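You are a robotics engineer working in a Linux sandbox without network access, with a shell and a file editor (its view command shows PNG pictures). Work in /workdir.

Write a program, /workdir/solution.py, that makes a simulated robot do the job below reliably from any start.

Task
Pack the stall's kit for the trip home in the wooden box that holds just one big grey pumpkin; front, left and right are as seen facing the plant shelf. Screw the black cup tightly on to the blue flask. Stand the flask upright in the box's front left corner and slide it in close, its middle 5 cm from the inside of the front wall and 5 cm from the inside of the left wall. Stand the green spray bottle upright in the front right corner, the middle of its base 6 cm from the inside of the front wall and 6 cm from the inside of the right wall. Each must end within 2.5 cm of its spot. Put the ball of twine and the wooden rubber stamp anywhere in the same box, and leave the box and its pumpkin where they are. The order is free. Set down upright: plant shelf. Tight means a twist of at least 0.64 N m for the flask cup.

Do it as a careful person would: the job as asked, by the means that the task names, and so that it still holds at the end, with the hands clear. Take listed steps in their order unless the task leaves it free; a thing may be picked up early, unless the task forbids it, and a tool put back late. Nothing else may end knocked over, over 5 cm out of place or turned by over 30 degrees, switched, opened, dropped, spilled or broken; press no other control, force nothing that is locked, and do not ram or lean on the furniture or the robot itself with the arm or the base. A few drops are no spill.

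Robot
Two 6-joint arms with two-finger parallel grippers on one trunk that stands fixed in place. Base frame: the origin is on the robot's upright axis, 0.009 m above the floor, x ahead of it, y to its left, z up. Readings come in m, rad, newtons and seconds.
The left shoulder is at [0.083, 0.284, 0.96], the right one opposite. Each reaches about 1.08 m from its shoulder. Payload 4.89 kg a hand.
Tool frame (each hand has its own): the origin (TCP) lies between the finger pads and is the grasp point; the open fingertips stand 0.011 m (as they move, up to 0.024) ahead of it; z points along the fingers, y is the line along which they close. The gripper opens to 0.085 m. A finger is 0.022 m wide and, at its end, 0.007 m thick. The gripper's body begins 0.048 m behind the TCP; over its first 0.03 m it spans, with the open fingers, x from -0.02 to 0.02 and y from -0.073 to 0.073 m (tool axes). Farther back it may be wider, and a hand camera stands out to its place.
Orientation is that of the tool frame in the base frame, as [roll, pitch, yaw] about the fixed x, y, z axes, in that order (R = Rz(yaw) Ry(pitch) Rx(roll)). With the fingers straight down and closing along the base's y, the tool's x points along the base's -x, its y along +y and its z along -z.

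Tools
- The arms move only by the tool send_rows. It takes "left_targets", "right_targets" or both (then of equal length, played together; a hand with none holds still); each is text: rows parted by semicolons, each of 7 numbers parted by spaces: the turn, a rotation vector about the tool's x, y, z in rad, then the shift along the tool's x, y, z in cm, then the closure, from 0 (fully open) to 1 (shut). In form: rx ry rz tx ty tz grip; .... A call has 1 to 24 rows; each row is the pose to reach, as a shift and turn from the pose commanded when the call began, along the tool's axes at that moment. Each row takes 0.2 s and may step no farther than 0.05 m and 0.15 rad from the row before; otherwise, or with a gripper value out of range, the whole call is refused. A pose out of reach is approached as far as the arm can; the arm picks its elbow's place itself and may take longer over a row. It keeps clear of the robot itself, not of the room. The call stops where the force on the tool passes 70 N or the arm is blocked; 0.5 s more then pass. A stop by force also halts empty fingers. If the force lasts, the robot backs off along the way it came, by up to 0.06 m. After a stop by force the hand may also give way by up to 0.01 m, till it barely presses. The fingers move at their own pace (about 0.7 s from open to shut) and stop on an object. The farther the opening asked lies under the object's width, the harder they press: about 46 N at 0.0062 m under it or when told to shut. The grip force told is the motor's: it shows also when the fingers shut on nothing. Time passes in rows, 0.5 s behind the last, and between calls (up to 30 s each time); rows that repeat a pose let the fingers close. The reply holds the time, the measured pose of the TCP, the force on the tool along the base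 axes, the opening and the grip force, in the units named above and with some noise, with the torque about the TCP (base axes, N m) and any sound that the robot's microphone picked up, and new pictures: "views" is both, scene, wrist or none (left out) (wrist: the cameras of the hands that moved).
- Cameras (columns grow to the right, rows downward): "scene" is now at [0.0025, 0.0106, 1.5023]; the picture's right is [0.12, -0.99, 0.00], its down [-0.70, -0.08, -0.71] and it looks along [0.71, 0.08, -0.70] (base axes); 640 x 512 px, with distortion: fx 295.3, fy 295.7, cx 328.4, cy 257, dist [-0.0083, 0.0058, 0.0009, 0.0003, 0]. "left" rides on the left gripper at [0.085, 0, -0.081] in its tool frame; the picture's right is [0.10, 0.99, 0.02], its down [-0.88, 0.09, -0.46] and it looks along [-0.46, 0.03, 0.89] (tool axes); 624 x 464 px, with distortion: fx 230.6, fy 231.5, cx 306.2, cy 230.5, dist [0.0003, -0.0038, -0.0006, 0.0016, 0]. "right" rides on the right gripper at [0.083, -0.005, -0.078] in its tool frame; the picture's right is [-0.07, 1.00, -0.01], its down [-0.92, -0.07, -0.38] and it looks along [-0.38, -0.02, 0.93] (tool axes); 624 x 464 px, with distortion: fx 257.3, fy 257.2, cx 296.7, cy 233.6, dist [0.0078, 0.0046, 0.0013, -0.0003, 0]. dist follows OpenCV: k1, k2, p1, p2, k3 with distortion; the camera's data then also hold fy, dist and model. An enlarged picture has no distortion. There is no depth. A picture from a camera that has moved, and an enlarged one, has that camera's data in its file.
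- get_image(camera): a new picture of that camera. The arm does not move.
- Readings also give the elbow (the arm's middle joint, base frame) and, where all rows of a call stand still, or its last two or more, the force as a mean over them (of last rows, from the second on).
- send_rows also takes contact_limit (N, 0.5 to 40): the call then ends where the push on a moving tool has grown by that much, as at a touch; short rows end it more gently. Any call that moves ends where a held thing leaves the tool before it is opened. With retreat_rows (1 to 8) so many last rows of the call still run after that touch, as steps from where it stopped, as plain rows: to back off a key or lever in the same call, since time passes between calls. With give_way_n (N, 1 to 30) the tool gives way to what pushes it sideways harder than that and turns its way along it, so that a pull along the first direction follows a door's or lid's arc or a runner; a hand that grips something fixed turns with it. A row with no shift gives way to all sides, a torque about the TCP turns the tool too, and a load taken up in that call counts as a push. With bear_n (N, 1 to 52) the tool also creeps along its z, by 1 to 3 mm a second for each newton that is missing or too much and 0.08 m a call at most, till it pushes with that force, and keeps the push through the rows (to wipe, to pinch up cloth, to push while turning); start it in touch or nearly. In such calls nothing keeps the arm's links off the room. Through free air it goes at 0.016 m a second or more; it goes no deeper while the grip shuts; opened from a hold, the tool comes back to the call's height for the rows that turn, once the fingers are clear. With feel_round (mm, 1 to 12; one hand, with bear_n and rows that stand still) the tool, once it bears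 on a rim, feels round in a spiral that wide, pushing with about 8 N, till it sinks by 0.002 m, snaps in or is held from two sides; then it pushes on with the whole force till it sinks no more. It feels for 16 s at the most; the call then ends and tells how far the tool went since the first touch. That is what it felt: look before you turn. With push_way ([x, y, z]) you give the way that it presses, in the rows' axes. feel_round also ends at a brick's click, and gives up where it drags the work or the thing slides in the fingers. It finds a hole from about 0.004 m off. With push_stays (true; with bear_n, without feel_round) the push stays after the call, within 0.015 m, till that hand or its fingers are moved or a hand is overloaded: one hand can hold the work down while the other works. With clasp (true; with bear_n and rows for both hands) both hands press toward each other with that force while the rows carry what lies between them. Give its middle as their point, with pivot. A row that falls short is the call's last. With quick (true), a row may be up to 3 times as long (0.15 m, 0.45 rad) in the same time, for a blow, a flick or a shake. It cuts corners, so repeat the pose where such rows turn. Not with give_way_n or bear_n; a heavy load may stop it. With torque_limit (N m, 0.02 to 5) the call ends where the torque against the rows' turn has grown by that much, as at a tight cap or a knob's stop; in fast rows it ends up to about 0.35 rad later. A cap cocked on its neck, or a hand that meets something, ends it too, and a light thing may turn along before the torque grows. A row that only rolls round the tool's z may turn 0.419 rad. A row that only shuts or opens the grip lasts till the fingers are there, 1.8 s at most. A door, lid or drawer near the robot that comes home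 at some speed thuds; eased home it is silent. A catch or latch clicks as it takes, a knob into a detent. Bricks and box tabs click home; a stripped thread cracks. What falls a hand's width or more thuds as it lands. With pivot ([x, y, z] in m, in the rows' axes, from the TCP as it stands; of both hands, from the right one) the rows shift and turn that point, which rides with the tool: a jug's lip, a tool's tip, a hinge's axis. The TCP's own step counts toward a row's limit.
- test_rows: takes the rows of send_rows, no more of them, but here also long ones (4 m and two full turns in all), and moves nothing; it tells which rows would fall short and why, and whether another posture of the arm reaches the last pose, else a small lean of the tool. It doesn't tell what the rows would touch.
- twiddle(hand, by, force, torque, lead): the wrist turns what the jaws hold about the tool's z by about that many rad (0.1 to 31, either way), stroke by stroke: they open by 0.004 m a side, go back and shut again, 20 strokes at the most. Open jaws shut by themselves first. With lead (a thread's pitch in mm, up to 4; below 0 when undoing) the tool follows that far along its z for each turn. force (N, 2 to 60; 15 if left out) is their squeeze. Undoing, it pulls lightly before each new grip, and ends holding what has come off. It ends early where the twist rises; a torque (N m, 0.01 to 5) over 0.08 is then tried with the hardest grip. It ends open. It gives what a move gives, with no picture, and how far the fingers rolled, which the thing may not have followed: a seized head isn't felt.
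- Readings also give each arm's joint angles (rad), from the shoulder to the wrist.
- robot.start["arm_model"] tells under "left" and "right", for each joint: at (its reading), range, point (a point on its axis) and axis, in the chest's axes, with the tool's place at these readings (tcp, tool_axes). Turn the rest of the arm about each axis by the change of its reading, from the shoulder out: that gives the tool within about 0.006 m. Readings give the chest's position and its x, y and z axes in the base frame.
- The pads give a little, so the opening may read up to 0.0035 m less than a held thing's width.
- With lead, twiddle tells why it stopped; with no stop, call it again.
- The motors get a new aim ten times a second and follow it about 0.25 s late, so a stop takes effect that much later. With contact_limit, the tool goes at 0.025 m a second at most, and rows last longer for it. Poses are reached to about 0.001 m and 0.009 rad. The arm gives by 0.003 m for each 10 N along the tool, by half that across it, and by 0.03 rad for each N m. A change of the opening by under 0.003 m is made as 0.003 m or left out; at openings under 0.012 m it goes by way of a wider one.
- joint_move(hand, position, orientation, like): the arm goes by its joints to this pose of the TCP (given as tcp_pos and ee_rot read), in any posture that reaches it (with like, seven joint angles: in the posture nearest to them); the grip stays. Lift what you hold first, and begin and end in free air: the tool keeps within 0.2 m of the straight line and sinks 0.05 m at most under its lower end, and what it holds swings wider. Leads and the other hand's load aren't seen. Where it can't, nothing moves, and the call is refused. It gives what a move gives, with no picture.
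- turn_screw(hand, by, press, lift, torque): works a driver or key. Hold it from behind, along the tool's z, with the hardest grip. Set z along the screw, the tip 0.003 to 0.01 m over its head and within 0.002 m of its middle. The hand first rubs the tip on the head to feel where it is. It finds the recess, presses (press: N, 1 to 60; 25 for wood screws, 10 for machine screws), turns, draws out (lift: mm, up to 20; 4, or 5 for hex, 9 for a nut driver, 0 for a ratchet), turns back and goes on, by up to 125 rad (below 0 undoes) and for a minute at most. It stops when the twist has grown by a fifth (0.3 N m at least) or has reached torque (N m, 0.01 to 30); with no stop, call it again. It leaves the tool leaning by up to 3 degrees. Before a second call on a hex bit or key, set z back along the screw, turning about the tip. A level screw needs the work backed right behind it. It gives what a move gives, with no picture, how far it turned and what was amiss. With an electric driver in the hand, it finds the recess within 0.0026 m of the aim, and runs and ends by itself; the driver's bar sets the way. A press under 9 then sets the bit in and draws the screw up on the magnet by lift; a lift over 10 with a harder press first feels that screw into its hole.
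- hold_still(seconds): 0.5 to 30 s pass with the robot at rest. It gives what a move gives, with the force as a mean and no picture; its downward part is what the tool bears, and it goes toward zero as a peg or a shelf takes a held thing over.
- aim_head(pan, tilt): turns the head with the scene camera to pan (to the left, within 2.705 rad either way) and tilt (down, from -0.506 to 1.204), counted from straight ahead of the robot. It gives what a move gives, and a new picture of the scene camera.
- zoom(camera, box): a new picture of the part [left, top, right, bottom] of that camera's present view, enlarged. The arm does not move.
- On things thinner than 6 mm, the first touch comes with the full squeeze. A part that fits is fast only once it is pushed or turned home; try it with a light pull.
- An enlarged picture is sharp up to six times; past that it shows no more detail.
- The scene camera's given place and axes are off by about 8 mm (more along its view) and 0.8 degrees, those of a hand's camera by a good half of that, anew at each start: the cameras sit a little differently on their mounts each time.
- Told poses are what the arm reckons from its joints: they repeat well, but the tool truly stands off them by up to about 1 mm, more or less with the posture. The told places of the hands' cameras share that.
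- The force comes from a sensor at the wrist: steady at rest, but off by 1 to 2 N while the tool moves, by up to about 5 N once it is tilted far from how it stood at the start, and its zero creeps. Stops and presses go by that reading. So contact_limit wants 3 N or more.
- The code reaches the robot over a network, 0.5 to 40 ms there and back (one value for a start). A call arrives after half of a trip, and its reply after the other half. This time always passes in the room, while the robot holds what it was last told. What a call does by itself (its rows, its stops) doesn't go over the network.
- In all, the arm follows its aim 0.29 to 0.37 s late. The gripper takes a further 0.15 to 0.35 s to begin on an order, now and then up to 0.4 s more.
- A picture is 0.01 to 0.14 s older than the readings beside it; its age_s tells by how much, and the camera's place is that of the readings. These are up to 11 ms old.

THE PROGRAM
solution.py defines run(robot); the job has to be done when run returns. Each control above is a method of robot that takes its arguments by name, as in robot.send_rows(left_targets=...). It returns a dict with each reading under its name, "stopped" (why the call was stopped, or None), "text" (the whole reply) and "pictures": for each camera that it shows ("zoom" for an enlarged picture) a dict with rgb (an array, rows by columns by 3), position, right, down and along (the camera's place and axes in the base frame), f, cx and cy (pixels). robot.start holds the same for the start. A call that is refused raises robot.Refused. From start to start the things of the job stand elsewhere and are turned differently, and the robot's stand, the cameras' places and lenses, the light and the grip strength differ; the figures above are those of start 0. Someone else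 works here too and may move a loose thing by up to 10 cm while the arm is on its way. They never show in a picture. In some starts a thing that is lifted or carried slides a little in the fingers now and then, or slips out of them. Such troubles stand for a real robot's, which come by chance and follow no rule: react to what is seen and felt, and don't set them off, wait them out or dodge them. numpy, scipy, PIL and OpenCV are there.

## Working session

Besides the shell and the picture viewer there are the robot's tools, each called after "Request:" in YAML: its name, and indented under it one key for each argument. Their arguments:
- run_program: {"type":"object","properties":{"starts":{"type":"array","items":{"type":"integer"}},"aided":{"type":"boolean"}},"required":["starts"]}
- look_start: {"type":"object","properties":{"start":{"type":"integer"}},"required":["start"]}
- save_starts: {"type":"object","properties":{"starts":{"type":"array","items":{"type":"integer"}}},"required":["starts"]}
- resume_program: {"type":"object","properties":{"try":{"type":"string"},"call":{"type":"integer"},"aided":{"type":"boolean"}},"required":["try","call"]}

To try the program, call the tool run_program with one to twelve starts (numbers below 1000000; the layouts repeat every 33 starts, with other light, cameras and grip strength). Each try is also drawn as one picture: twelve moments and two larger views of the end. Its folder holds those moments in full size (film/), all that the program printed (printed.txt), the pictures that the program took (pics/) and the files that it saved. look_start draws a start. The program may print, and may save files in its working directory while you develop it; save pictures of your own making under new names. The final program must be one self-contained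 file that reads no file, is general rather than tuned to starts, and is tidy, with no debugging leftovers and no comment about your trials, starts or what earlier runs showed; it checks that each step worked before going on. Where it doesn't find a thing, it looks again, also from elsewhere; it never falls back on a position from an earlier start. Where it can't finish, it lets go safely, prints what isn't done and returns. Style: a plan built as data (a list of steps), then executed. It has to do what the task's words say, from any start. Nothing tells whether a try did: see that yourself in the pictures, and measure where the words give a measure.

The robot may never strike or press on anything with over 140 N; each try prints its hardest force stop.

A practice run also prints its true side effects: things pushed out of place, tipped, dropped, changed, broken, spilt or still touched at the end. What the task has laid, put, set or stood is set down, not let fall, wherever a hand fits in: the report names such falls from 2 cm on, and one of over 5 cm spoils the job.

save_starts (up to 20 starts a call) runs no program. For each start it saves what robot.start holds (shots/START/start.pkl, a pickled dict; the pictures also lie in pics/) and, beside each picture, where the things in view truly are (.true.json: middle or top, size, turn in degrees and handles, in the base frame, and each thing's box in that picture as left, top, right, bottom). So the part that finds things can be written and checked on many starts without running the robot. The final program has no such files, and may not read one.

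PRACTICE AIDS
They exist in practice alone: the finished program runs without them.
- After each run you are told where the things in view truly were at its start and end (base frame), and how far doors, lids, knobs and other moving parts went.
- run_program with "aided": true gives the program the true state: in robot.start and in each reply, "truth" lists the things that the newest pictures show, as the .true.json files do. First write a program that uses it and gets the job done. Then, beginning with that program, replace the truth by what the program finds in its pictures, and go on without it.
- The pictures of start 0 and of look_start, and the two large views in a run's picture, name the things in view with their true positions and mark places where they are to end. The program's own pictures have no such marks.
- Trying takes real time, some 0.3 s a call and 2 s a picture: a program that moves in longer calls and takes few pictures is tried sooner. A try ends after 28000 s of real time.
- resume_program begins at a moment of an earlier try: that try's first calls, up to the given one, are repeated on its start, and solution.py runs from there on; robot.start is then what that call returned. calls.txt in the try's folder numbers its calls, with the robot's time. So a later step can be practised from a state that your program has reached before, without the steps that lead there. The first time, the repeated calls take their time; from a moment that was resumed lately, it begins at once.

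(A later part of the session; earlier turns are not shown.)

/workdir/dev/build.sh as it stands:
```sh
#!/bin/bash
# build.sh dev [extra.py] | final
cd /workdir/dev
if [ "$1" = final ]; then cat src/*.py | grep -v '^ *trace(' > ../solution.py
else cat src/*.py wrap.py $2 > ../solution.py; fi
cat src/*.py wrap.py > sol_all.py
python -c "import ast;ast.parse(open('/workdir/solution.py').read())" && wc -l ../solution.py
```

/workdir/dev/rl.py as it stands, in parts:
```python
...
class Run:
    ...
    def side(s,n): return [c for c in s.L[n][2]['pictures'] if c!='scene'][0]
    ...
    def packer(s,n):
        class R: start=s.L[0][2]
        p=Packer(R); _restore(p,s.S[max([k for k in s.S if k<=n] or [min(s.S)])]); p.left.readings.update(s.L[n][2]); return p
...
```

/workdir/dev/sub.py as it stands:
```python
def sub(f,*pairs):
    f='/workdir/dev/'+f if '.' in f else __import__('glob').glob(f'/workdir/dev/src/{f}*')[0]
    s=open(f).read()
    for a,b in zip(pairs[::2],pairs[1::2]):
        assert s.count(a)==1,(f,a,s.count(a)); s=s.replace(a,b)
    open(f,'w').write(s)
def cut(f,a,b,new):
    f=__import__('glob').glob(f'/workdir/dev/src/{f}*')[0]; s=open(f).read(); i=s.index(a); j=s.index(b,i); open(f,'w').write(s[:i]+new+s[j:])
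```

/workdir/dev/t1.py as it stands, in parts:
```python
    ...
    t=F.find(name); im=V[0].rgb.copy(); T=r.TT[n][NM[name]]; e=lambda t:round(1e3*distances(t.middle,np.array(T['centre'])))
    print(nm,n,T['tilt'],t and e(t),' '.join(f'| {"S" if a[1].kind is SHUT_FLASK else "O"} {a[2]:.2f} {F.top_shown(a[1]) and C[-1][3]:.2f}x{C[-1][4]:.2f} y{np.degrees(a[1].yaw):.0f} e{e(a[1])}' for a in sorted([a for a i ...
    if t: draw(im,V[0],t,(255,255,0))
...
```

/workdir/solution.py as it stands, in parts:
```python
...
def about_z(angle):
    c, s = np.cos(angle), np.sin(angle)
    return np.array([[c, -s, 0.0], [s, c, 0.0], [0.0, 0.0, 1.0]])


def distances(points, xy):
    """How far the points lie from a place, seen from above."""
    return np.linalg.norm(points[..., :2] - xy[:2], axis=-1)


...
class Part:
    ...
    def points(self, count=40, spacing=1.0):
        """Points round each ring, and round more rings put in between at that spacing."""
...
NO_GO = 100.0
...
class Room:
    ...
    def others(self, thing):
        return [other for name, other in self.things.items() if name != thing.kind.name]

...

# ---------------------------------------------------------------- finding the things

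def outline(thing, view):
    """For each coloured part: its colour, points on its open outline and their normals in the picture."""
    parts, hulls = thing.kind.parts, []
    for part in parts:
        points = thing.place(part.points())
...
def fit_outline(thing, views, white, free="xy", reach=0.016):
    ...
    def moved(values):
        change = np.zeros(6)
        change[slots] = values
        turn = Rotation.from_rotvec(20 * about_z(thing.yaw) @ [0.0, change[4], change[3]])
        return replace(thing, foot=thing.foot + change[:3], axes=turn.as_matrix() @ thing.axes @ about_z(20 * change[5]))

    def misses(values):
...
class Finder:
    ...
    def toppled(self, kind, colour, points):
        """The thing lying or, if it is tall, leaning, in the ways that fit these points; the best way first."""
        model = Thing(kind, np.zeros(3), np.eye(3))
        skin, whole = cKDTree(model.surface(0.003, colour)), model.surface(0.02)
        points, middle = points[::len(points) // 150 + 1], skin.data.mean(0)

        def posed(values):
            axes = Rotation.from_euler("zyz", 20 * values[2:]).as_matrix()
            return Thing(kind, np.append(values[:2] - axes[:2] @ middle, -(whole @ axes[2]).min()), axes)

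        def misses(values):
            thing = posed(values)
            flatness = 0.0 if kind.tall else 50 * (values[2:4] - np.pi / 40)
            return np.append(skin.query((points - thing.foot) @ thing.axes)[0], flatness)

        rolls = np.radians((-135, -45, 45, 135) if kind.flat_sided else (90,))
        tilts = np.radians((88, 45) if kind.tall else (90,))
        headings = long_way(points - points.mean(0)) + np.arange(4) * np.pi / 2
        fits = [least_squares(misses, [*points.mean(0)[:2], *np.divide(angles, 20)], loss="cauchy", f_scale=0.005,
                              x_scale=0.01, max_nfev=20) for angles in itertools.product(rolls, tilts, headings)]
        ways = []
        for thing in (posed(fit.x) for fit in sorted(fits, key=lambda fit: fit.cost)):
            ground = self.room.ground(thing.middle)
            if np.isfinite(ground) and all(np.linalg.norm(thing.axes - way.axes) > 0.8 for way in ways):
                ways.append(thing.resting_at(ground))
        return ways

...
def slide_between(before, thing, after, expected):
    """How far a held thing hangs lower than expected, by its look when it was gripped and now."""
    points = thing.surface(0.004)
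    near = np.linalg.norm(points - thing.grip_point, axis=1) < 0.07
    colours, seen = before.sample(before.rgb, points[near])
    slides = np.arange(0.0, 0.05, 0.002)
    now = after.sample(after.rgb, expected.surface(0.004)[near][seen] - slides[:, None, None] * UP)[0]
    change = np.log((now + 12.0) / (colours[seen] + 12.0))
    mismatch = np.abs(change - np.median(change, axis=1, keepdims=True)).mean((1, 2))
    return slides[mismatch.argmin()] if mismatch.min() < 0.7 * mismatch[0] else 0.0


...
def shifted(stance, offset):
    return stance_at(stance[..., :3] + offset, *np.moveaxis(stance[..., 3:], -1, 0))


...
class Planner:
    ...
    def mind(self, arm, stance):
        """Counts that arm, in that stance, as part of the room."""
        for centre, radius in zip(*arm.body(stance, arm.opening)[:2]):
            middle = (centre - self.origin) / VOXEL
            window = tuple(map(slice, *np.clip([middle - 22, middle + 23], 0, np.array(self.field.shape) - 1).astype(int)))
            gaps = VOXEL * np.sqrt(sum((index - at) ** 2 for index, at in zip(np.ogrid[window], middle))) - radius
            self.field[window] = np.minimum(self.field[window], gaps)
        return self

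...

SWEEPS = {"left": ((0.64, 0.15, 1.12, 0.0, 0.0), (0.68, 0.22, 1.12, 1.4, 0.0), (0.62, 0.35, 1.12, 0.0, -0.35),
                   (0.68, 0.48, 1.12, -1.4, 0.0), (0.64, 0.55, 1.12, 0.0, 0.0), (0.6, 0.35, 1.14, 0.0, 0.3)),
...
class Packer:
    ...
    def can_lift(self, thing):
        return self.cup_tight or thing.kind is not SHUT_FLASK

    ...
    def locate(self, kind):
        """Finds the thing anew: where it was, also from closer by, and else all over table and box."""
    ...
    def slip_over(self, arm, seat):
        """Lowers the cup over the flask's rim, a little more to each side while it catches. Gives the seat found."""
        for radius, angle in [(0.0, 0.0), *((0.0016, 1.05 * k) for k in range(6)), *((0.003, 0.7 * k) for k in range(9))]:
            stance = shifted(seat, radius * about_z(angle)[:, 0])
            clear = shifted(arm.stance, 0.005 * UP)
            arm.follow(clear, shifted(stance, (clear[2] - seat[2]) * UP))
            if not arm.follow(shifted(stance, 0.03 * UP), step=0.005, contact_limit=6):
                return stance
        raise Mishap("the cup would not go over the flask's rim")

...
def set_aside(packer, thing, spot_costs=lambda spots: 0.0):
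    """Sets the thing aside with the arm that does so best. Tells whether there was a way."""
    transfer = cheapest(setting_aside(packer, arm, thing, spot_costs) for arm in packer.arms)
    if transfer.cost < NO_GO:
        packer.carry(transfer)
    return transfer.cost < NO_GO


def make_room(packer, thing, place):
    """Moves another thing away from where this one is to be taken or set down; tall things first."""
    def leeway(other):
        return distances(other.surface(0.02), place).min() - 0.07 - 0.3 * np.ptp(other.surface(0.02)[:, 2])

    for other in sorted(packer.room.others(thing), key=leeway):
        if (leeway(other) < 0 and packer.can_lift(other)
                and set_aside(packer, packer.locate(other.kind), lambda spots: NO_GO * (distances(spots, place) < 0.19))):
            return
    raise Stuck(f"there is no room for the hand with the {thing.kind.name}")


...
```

```bash
cd /workdir/dev; python - <<'E'
from sub import *
sub('50','''        turn = Rotation.from_rotvec(20 * about_z(thing.yaw) @ [0.0, change[4], change[3]])
        return replace(thing, foot=thing.foot + change[:3], axes=turn.as_matrix() @ thing.axes @ about_z(20 * change[5]))
''','''        turn, slope, roll = change[3:] / LEVER
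        swing = Rotation.from_rotvec(about_z(thing.yaw) @ [0.0, slope, turn]).as_matrix()
        return replace(thing, foot=thing.foot + change[:3], axes=swing @ thing.axes @ about_z(roll))
''','''finding the things

''','''finding the things

LEVER = 0.05  # angles are fitted as arcs of this radius, so that all unknowns are lengths


''','Rotation.from_euler("zyz", 20 * values[2:])','Rotation.from_euler("zyz", values[2:] / LEVER)','50 * (values[2:4] - np.pi / 40)','2.5 * (values[2:4] / LEVER - np.pi / 2)',
'''[*points.mean(0)[:2], *np.divide(angles, 20)], loss="cauchy", f_scale=0.005,
''','''[*points.mean(0)[:2], *LEVER * np.array(angles)], loss="cauchy", f_scale=0.005,
''','''    """How far a held thing hangs lower than expected, by its look when it was gripped and now."""''','''    """How far a held thing plainly hangs lower than expected, by its look when it was gripped and now."""''')
sub('70','''            window = tuple(map(slice, *np.clip([middle - 22, middle + 23], 0, np.array(self.field.shape) - 1).astype(int)))
''','''            corners = np.clip([middle - 22, middle + 23], 0, np.array(self.field.shape) - 1).astype(int)
            window = tuple(map(slice, *corners))
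''')
sub('80','''        for radius, angle in [(0.0, 0.0), *((0.0016, 1.05 * k) for k in range(6)), *((0.003, 0.7 * k) for k in range(9))]:
            stance = shifted(seat, radius * about_z(angle)[:, 0])
''','''        offsets = [radius * about_z(2 * np.pi * k / count)[:, 0]
                   for radius, count in ((0.0, 1), (0.0016, 6), (0.003, 9)) for k in range(count)]
        for offset in offsets:
            stance = shifted(seat, offset)
''','''SWEEPS = {''','''# Where each hand holds its camera (place, heading, lean) to see all that lies within reach on its side.
SWEEPS = {''')
sub('90','''    for other in sorted(packer.room.others(thing), key=leeway):
        if (leeway(other) < 0 and packer.can_lift(other)
                and set_aside(packer, packer.locate(other.kind), lambda spots: NO_GO * (distances(spots, place) < 0.19))):
''','''    def too_near(spots):
        return NO_GO * (distances(spots, place) < 0.19)

    for other in sorted(packer.room.others(thing), key=leeway):
        if leeway(other) < 0 and packer.can_lift(other) and set_aside(packer, packer.locate(other.kind), too_near):
''')
E
./build.sh final; awk 'length>120' ../solution.py; grep -n "trace\|truth\|pickle\|open(" ../solution.py; sed -i 's/F.top_shown(a\[1\]) and //' t1.py; python t1.py 2>&1 | cut -c1-40 | paste - - - -; timeout 200 python fake.py 0 18
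```

```text
1864 ../solution.py
021_start38 126 90 19 	021_start38 130 90 11 	021_start38 135 90 8 	021_start45 131 90 10 
021_start45 209 90 9 	021_start45 221 90 5 	020_start38 130 90 11 	020_start38 135 90 8 
020_start35 130 59 6 	020_start35 309 59 4 	014_start3 48 29 1 	014_start3 67 29 1 
021_start43 131 90 10 	021_start43 136 90 9 	020_start37 444 86 8 	020_start37 453 86 8 
020_start37 457 86 6 	020_start37 466 86 8 	013_start3 20 95 9 	013_start3 51 95 9 
013_start3 130 95 9 	016_start3 13 95 9 	021_start35 223 95 8 	021_start35 228 95 8 
== 0 l:cup0.4 r:flask0.0 r:twine1.2 l:stamp1.1 r:stamp1.0 l:bottle0.9 r:bottle0.4 [17, 15, 16, 35]
== 18 l:cup0.3 r:flask0.3 l:twine3.2 r:twine2.1 r:stamp1.2 l:bottle1.3 r:bottle0.4 [15, 16, 14, 34]
```

Request:
run_program:
  starts: [200,203,206,209,212,215,218,221,224,227,230,232]

```text
start 200: the program ran to its end; ended at 563 s after 208 calls; force stops 0; side effects: none; picture: runs/022_start200/film.png
truly, at the start (base frame, m): flask cup middle [0.535, 0.187, 0.794], turned -97.0 degrees; vacuum flask middle [0.645, 0.051, 0.887], turned -152.0 degrees; left wooden box top [0.846, -0.369, 0.73], turned -97.0 degrees; plant mister middle [0.646, 0.221, 0.873], turned -97.0 degrees; twine ball middle [0.757, 0.161, 0.797], turned 67.0 degrees; left wooden box middle [0.848, -0.369, 0.788], turned -97.0 degrees; rubber stamp middle [0.757, 0.063, 0.8], turned -112.0 degrees; plant mister trigger middle [0.649, 0.252, 0.941], turned to -0.0 degrees (shut 0.0, open 20.0)
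truly, at the end (base frame, m): flask cup middle [0.689, -0.242, 0.962], turned -100.0 degrees; vacuum flask middle [0.689, -0.242, 0.856], turned -156.0 degrees; plant mister middle [0.674, -0.434, 0.842], turned -90.0 degrees; twine ball middle [0.798, -0.33, 0.766], turned 64.0 degrees; left wooden box middle [0.848, -0.369, 0.788], turned -97.0 degrees; rubber stamp middle [0.904, -0.286, 0.769], turned -52.0 degrees; small pumpkin middle [0.6, -0.656, 0.826], turned -160.0 degrees; small pumpkin middle [0.589, -0.759, 0.836], turned 119.0 degrees; white acorn squash middle [0.665, -0.723, 0.852], turned -112.0 degrees; plant mister trigger middle [0.674, -0.403, 0.91], turned to -0.0 degrees (shut 0.0, open 20.0); onion squash middle [0.704, -0.639, 0.851], turned -71.0 degrees
truly, parts that move: plant mister trigger turns from 0 (shut) to 20 (open) degrees: -0 at the start, -0 to -0 on the way, -0 at the end; shop scale tare button slides from 0 (shut) to 2 (open) mm: -0 at the start, -0 to -0 on the way, -0 at the end

start 203: the program ran to its end; ended at 753 s after 272 calls; force stops 0; side effects: none; picture: runs/022_start203/film.png
truly, at the start (base frame, m): flask cup middle [0.549, 0.27, 0.802], turned -86.0 degrees; vacuum flask middle [0.681, 0.126, 0.895], turned 152.0 degrees; left wooden box top [0.956, -0.221, 0.738], turned -86.0 degrees; plant mister middle [0.739, 0.473, 0.881], turned -86.0 degrees; twine ball middle [0.731, 0.355, 0.805], turned 17.0 degrees; left wooden box middle [0.958, -0.22, 0.796], turned -86.0 degrees; rubber stamp middle [0.69, 0.253, 0.808], turned -25.0 degrees; plant mister trigger middle [0.737, 0.504, 0.949], turned to -0.0 degrees (shut 0.0, open 20.0)
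truly, at the end (base frame, m): flask cup middle [0.761, -0.126, 0.97], turned -88.0 degrees; vacuum flask middle [0.761, -0.126, 0.864], turned 151.0 degrees; plant mister middle [0.784, -0.321, 0.85], turned -90.0 degrees; twine ball middle [0.911, -0.222, 0.774], turned 16.0 degrees; left wooden box middle [0.958, -0.22, 0.796], turned -86.0 degrees; rubber stamp middle [0.963, -0.13, 0.777], turned -25.0 degrees
truly, parts that move: plant mister trigger turns from 0 (shut) to 20 (open) degrees: -0 at the start, -0 to -0 on the way, -0 at the end; shop scale tare button slides from 0 (shut) to 2 (open) mm: -0 at the start, -0 to -0 on the way, -0 at the end
Setback while trying to stand the spray bottle in the front right corner: stopped in row 10 (left hand): the held thing left the tool; the commanded pose is now the measured one.

start 206: the program ran to its end; ended at 661 s after 239 calls; force stops 0; side effects: mister tipped; picture: runs/022_start206/film.png
truly, at the start (base frame, m): flask cup middle [0.508, 0.296, 0.8], turned -89.0 degrees; vacuum flask middle [0.544, 0.184, 0.893], turned 74.0 degrees; left wooden box top [0.895, -0.211, 0.736], turned -89.0 degrees; plant mister middle [0.555, 0.448, 0.879], turned -89.0 degrees; twine ball middle [0.721, 0.288, 0.804], turned -174.0 degrees; left wooden box middle [0.897, -0.21, 0.794], turned -89.0 degrees; rubber stamp middle [0.713, 0.191, 0.806], turned -149.0 degrees; plant mister trigger middle [0.554, 0.479, 0.947], turned to -0.0 degrees (shut 0.0, open 20.0)
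truly, at the end (base frame, m): flask cup middle [0.707, -0.111, 0.968], turned -94.0 degrees; vacuum flask middle [0.707, -0.111, 0.862], turned 70.0 degrees; left wooden box top [0.895, -0.211, 0.736], turned -89.0 degrees; plant mister middle [0.459, 0.427, 0.789], turned -156.0 degrees; twine ball middle [0.847, -0.152, 0.773], turned -147.0 degrees; left wooden box middle [0.897, -0.21, 0.794], turned -89.0 degrees; rubber stamp middle [0.85, -0.271, 0.775], turned -164.0 degrees; plant mister trigger middle [0.459, 0.501, 0.783], turned to -0.0 degrees (shut 0.0, open 20.0)
truly, parts that move: plant mister trigger turns from 0 (shut) to 20 (open) degrees: -0 at the start, -0 to -0 on the way, -0 at the end; shop scale tare button slides from 0 (shut) to 2 (open) mm: -0 at the start, -0 to -0 on the way, -0 at the end
Setback while trying to stand the spray bottle in the front right corner: stopped in row 4 (right hand): the held thing left the tool; the commanded pose is now the measured one.
Not done: stand the spray bottle in the front right corner (there is no room for the hand with the spray bottle).

start 209: the program ran to its end; ended at 641 s after 244 calls; force stops 0; side effects: none; picture: runs/022_start209/film.png
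truly, at the start (base frame, m): flask cup middle [0.517, 0.237, 0.803], turned -93.0 degrees; vacuum flask middle [0.472, 0.088, 0.896], turned 145.0 degrees; left wooden box top [0.867, -0.295, 0.739], turned -93.0 degrees; plant mister middle [0.578, 0.461, 0.882], turned -93.0 degrees; twine ball middle [0.703, 0.203, 0.805], turned -42.0 degrees; left wooden box middle [0.87, -0.295, 0.797], turned -93.0 degrees; rubber stamp middle [0.759, 0.069, 0.809], turned -79.0 degrees; plant mister trigger middle [0.579, 0.492, 0.95], turned to -0.0 degrees (shut 0.0, open 20.0)
truly, at the end (base frame, m): flask cup middle [0.686, -0.178, 0.971], turned -101.0 degrees; vacuum flask middle [0.686, -0.178, 0.865], turned 142.0 degrees; plant mister middle [0.689, -0.372, 0.851], turned -90.0 degrees; twine ball middle [0.825, -0.261, 0.774], turned -38.0 degrees; left wooden box middle [0.87, -0.295, 0.797], turned -93.0 degrees; rubber stamp middle [0.797, -0.381, 0.778], turned -123.0 degrees; small pumpkin middle [0.644, -0.591, 0.841], turned -146.0 degrees; small pumpkin middle [0.639, -0.703, 0.846], turned 123.0 degrees
truly, parts that move: plant mister trigger turns from 0 (shut) to 20 (open) degrees: -0 at the start, -0 to -0 on the way, -0 at the end; shop scale tare button slides from 0 (shut) to 2 (open) mm: -0 at the start, -0 to -0 on the way, -0 at the end
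Setback while trying to stand the flask in the front left corner: the flask slid in the fingers.

start 212: the program ran to its end; ended at 707 s after 270 calls; force stops 0; side effects: none; picture: runs/022_start212/film.png
truly, at the start (base frame, m): flask cup middle [0.518, 0.298, 0.792], turned -90.0 degrees; vacuum flask middle [0.566, 0.168, 0.886], turned 53.0 degrees; left wooden box top [0.894, -0.216, 0.728], turned -90.0 degrees; plant mister middle [0.494, 0.529, 0.872], turned -90.0 degrees; twine ball middle [0.758, 0.367, 0.795], turned -83.0 degrees; left wooden box middle [0.896, -0.216, 0.786], turned -90.0 degrees; rubber stamp middle [0.68, 0.217, 0.798], turned -37.0 degrees; plant mister trigger middle [0.494, 0.56, 0.939], turned to -0.0 degrees (shut 0.0, open 20.0)
truly, at the end (base frame, m): flask cup middle [0.71, -0.113, 0.96], turned -95.0 degrees; vacuum flask middle [0.71, -0.113, 0.855], turned 48.0 degrees; plant mister middle [0.718, -0.304, 0.841], turned -89.0 degrees; twine ball middle [0.849, -0.218, 0.764], turned -83.0 degrees; left wooden box middle [0.896, -0.216, 0.786], turned -90.0 degrees; rubber stamp middle [0.907, -0.128, 0.767], turned -36.0 degrees
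truly, parts that move: plant mister trigger turns from 0 (shut) to 20 (open) degrees: -0 at the start, -0 to -0 on the way, -0 at the end; shop scale tare button slides from 0 (shut) to 2 (open) mm: -0 at the start, -0 to -0 on the way, -0 at the end

start 215: the program ran to its end; ended at 620 s after 231 calls; force stops 0; side effects: none; picture: runs/022_start215/film.png
truly, at the start (base frame, m): flask cup middle [0.523, 0.324, 0.787], turned -87.0 degrees; vacuum flask middle [0.516, 0.208, 0.88], turned 82.0 degrees; left wooden box top [0.928, -0.168, 0.723], turned -87.0 degrees; plant mister middle [0.486, 0.565, 0.866], turned -87.0 degrees; twine ball middle [0.651, 0.28, 0.786], turned -91.0 degrees; left wooden box middle [0.93, -0.168, 0.781], turned -87.0 degrees; rubber stamp middle [0.683, 0.203, 0.793], turned 22.0 degrees; plant mister trigger middle [0.484, 0.596, 0.934], turned to -0.0 degrees (shut 0.0, open 20.0)
truly, at the end (base frame, m): flask cup middle [0.733, -0.075, 0.955], turned -95.0 degrees; vacuum flask middle [0.733, -0.075, 0.849], turned 74.0 degrees; plant mister middle [0.759, -0.265, 0.835], turned -90.0 degrees; twine ball middle [0.859, -0.142, 0.755], turned -90.0 degrees; left wooden box middle [0.93, -0.168, 0.781], turned -87.0 degrees; rubber stamp middle [0.866, -0.263, 0.762], turned -8.0 degrees
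truly, parts that move: plant mister trigger turns from 0 (shut) to 20 (open) degrees: -0 at the start, -0 to -0 on the way, -0 at the end; shop scale tare button slides from 0 (shut) to 2 (open) mm: -0 at the start, -0 to -0 on the way, -0 at the end

start 218: the program ran to its end; ended at 611 s after 230 calls; force stops 0; side effects: none; picture: runs/022_start218/film.png
truly, at the start (base frame, m): flask cup middle [0.524, 0.296, 0.788], turned -83.0 degrees; vacuum flask middle [0.549, 0.153, 0.882], turned -67.0 degrees; left wooden box top [0.958, -0.171, 0.724], turned -83.0 degrees; plant mister middle [0.633, 0.316, 0.868], turned -83.0 degrees; twine ball middle [0.73, 0.424, 0.787], turned -44.0 degrees; left wooden box middle [0.96, -0.17, 0.782], turned -83.0 degrees; rubber stamp middle [0.66, 0.23, 0.794], turned -2.0 degrees; plant mister trigger middle [0.63, 0.347, 0.935], turned to -0.0 degrees (shut 0.0, open 20.0)
truly, at the end (base frame, m): flask cup middle [0.759, -0.09, 0.956], turned -102.0 degrees; vacuum flask middle [0.759, -0.09, 0.851], turned -88.0 degrees; left wooden box top [0.958, -0.171, 0.724], turned -83.0 degrees; plant mister middle [0.795, -0.281, 0.837], turned -90.0 degrees; twine ball middle [0.894, -0.21, 0.756], turned -44.0 degrees; left wooden box middle [0.96, -0.17, 0.782], turned -83.0 degrees; rubber stamp middle [0.903, -0.116, 0.763], turned -32.0 degrees
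truly, parts that move: plant mister trigger turns from 0 (shut) to 20 (open) degrees: -0 at the start, -0 to -0 on the way, -0 at the end; shop scale tare button slides from 0 (shut) to 2 (open) mm: -0 at the start, -0 to -0 on the way, -0 at the end

start 221: the program ran to its end; ended at 650 s after 230 calls; force stops 0; side effects: none; picture: runs/022_start221/film.png
truly, at the start (base frame, m): flask cup middle [0.598, 0.317, 0.786], turned -91.0 degrees; vacuum flask middle [0.594, 0.179, 0.88], turned 124.0 degrees; left wooden box top [0.969, -0.201, 0.722], turned -91.0 degrees; plant mister middle [0.653, 0.486, 0.866], turned -91.0 degrees; twine ball middle [0.729, 0.162, 0.788], turned -163.0 degrees; left wooden box middle [0.972, -0.2, 0.78], turned -91.0 degrees; rubber stamp middle [0.727, 0.261, 0.792], turned 37.0 degrees; plant mister trigger middle [0.653, 0.517, 0.934], turned to -0.0 degrees (shut 0.0, open 20.0)
truly, at the end (base frame, m): flask cup middle [0.784, -0.096, 0.954], turned -92.0 degrees; vacuum flask middle [0.784, -0.096, 0.849], turned 122.0 degrees; plant mister middle [0.791, -0.287, 0.835], turned -90.0 degrees; twine ball middle [0.925, -0.201, 0.758], turned -165.0 degrees; left wooden box middle [0.972, -0.2, 0.78], turned -91.0 degrees; rubber stamp middle [0.982, -0.112, 0.761], turned 22.0 degrees
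truly, parts that move: plant mister trigger turns from 0 (shut) to 20 (open) degrees: -0 at the start, -0 to -0 on the way, -0 at the end; shop scale tare button slides from 0 (shut) to 2 (open) mm: -0 at the start, -0 to -0 on the way, -0 at the end

start 224: the program ran to its end; ended at 614 s after 228 calls; force stops 0; side effects: none; picture: runs/022_start224/film.png
truly, at the start (base frame, m): flask cup middle [0.562, 0.277, 0.788], turned -93.0 degrees; vacuum flask middle [0.56, 0.165, 0.881], turned -72.0 degrees; left wooden box top [0.914, -0.254, 0.724], turned -93.0 degrees; plant mister middle [0.733, 0.445, 0.867], turned -93.0 degrees; twine ball middle [0.688, 0.258, 0.79], turned 171.0 degrees; left wooden box middle [0.916, -0.254, 0.782], turned -93.0 degrees; rubber stamp middle [0.675, 0.153, 0.794], turned -139.0 degrees; plant mister trigger middle [0.735, 0.476, 0.935], turned to -0.0 degrees (shut 0.0, open 20.0)
truly, at the end (base frame, m): flask cup middle [0.731, -0.143, 0.956], turned -97.0 degrees; vacuum flask middle [0.731, -0.143, 0.85], turned -74.0 degrees; plant mister middle [0.733, -0.334, 0.836], turned -90.0 degrees; twine ball middle [0.874, -0.219, 0.759], turned 180.0 degrees; left wooden box middle [0.916, -0.254, 0.782], turned -93.0 degrees; rubber stamp middle [0.843, -0.341, 0.763], turned -140.0 degrees
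truly, parts that move: plant mister trigger turns from 0 (shut) to 20 (open) degrees: -0 at the start, -0 to -0 on the way, -0 at the end; shop scale tare button slides from 0 (shut) to 2 (open) mm: -0 at the start, -0 to -0 on the way, -0 at the end

start 227: the program ran to its end; ended at 579 s after 211 calls; force stops 0; side effects: none; picture: runs/022_start227/film.png
truly, at the start (base frame, m): flask cup middle [0.495, 0.353, 0.801], turned -86.0 degrees; vacuum flask middle [0.6, 0.413, 0.895], turned -116.0 degrees; left wooden box top [0.906, -0.135, 0.737], turned -86.0 degrees; plant mister middle [0.674, 0.537, 0.881], turned -86.0 degrees; twine ball middle [0.673, 0.231, 0.801], turned -158.0 degrees; left wooden box middle [0.908, -0.134, 0.795], turned -86.0 degrees; rubber stamp middle [0.567, 0.247, 0.807], turned 114.0 degrees; plant mister trigger middle [0.672, 0.567, 0.949], turned to -0.0 degrees (shut 0.0, open 20.0); white pumpkin middle [0.787, 0.514, 0.807], turned -62.0 degrees; vegetable brush middle [0.688, 0.774, 0.81], turned -103.0 degrees
truly, at the end (base frame, m): flask cup middle [0.714, -0.043, 0.969], turned -89.0 degrees; vacuum flask middle [0.714, -0.043, 0.864], turned -119.0 degrees; plant mister middle [0.732, -0.237, 0.85], turned -45.0 degrees; twine ball middle [0.88, -0.106, 0.77], turned -159.0 degrees; left wooden box middle [0.908, -0.134, 0.795], turned -86.0 degrees; rubber stamp middle [0.824, -0.202, 0.776], turned 114.0 degrees
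truly, parts that move: plant mister trigger turns from 0 (shut) to 20 (open) degrees: -0 at the start, -0 to -0 on the way, -0 at the end; shop scale tare button slides from 0 (shut) to 2 (open) mm: -0 at the start, -0 to -0 on the way, -0 at the end

start 230: the program ran to its end; ended at 629 s after 229 calls; force stops 0; side effects: none; picture: runs/022_start230/film.png
truly, at the start (base frame, m): flask cup middle [0.54, 0.284, 0.791], turned -87.0 degrees; vacuum flask middle [0.597, 0.158, 0.884], turned -152.0 degrees; left wooden box top [0.944, -0.209, 0.727], turned -87.0 degrees; plant mister middle [0.733, 0.354, 0.87], turned -87.0 degrees; twine ball middle [0.764, 0.225, 0.793], turned -33.0 degrees; left wooden box middle [0.946, -0.209, 0.785], turned -87.0 degrees; rubber stamp middle [0.466, 0.193, 0.797], turned 99.0 degrees; plant mister trigger middle [0.732, 0.385, 0.938], turned to -0.0 degrees (shut 0.0, open 20.0)
truly, at the end (base frame, m): flask cup middle [0.751, -0.116, 0.959], turned -93.0 degrees; vacuum flask middle [0.751, -0.116, 0.853], turned -154.0 degrees; left wooden box top [0.944, -0.209, 0.727], turned -87.0 degrees; plant mister middle [0.772, -0.306, 0.839], turned -90.0 degrees; twine ball middle [0.893, -0.149, 0.762], turned 12.0 degrees; left wooden box middle [0.946, -0.209, 0.785], turned -87.0 degrees; rubber stamp middle [0.898, -0.272, 0.766], turned 97.0 degrees
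truly, parts that move: plant mister trigger turns from 0 (shut) to 20 (open) degrees: -0 at the start, -0 to -0 on the way, -0 at the end; shop scale tare button slides from 0 (shut) to 2 (open) mm: -0 at the start, -0 to -0 on the way, -0 at the end

start 232: the program ran to its end; ended at 739 s after 277 calls; force stops 0; side effects: none; picture: runs/022_start232/film.png
truly, at the start (base frame, m): flask cup middle [0.544, 0.258, 0.799], turned -93.0 degrees; vacuum flask middle [0.533, 0.147, 0.893], turned 30.0 degrees; left wooden box top [0.894, -0.275, 0.735], turned -93.0 degrees; plant mister middle [0.615, 0.546, 0.879], turned -93.0 degrees; twine ball middle [0.744, 0.223, 0.799], turned -126.0 degrees; left wooden box middle [0.897, -0.275, 0.793], turned -93.0 degrees; rubber stamp middle [0.691, 0.127, 0.805], turned -151.0 degrees; plant mister trigger middle [0.616, 0.577, 0.946], turned to -0.0 degrees (shut 0.0, open 20.0)
truly, at the end (base frame, m): flask cup middle [0.713, -0.162, 0.967], turned -107.0 degrees; vacuum flask middle [0.713, -0.162, 0.862], turned 14.0 degrees; plant mister middle [0.714, -0.357, 0.848], turned -90.0 degrees; twine ball middle [0.851, -0.243, 0.768], turned 160.0 degrees; left wooden box middle [0.897, -0.275, 0.793], turned -93.0 degrees; rubber stamp middle [0.825, -0.363, 0.774], turned -151.0 degrees; small pumpkin middle [0.666, -0.682, 0.842], turned 123.0 degrees; small pumpkin middle [0.67, -0.573, 0.834], turned -158.0 degrees
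truly, parts that move: plant mister trigger turns from 0 (shut) to 20 (open) degrees: -0 at the start, -0 to -0 on the way, -0 at the end; shop scale tare button slides from 0 (shut) to 2 (open) mm: -0 at the start, -0 to -0 on the way, -0 at the end
Setback while trying to put the ball of twine in the box: the ball of twine has moved.
Setback while trying to stand the spray bottle in the front right corner: stopped in row 8 (right hand): the held thing left the tool; the commanded pose is now the measured one.
```

```bash
cd /workdir; ls; ls runs | tail -20; ls dev dev/src; wc -l solution.py dev/src/*
```

```text
dev
pics
runs
shots
solution.py
start0
020_start41
020_start42
021_start35
021_start37
021_start38
021_start43
021_start45
021_start49
022_start200
022_start203
022_start206
022_start209
022_start212
022_start215
022_start218
022_start221
022_start224
022_start227
022_start230
022_start232
dev:
a.jpg
a.png
b.jpg
base0.py
build.sh
cache0.pkl
cache1.pkl
cache13.pkl
cache16.pkl
cache18.pkl
cache2.pkl
cache21.pkl
cache22.pkl
cache28.pkl
cache4.pkl
cache6.pkl
cache7.pkl
calls.py
e.py
ev.py
fake.py
fake2.py
fp.py
fp2.py
inj.py
load.py
m0.jpg
m1.jpg
m2.jpg
mkres.py
mleft0.jpg
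mont.py
mounts005.pkl
mounts006.pkl
mright0.jpg
rl.py
sl.py
sol_all.py
src
sub.py
summ.py
t1.py
t2.py
t3.py
t4.py
t_ly.py
t_mass.py
t_r2.py
t_right.py
t_under.py
truth.py
wrap.py
x1.py

dev/src:
10_head.py
15_things.py
20_view.py
30_stereo.py
40_room.py
50_find.py
60_arm.py
70_plan.py
80_skills.py
90_steps.py
  1864 solution.py
    46 dev/src/10_head.py
   153 dev/src/15_things.py
   133 dev/src/20_view.py
    70 dev/src/30_stereo.py
   213 dev/src/40_room.py
   323 dev/src/50_find.py
   173 dev/src/60_arm.py
   227 dev/src/70_plan.py
   314 dev/src/80_skills.py
   232 dev/src/90_steps.py
  3748 total
```

```bash
cd /workdir; ls runs/022_start206; cat runs/022_start206/printed.txt; ls runs/022_start206/pics | wc -l; tail -40 runs/022_start206/calls.txt | cut -c1-200
```

```text
calls.txt
film
film.png
pics
printed.txt
solution.py
Setback while trying to stand the spray bottle in the front right corner: stopped in row 4 (right hand): the held thing left the tool; the commanded pose is now the measured one.
Not done: stand the spray bottle in the front right corner (there is no room for the hand with the spray bottle).
272
200 550.2 s send_rows
201 551.5 s send_rows
202 553.4 s send_rows
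203 555.4 s send_rows
204 557.2 s send_rows
205 558.9 s send_rows
206 560.8 s send_rows
207 562.7 s send_rows
208 569.4 s send_rows
209 571.1 s send_rows
210 573.0 s send_rows
211 574.9 s send_rows
212 581.6 s send_rows
213 583.3 s send_rows
214 585.2 s send_rows
215 587.1 s send_rows
216 595.4 s send_rows
217 597.1 s send_rows
218 599.0 s send_rows
219 600.9 s send_rows
220 608.1 s send_rows
221 611.4 s send_rows
222 616.1 s send_rows
223 617.8 s send_rows
224 619.7 s send_rows
225 621.6 s send_rows
226 625.5 s send_rows
227 627.2 s send_rows
228 629.2 s send_rows
229 631.1 s send_rows
230 633.9 s send_rows
231 635.6 s send_rows
232 637.5 s send_rows
233 639.5 s send_rows
234 645.4 s send_rows
235 647.1 s send_rows
236 649.0 s send_rows
237 650.9 s send_rows
238 657.6 s send_rows
239 660.9 s send_rows
```

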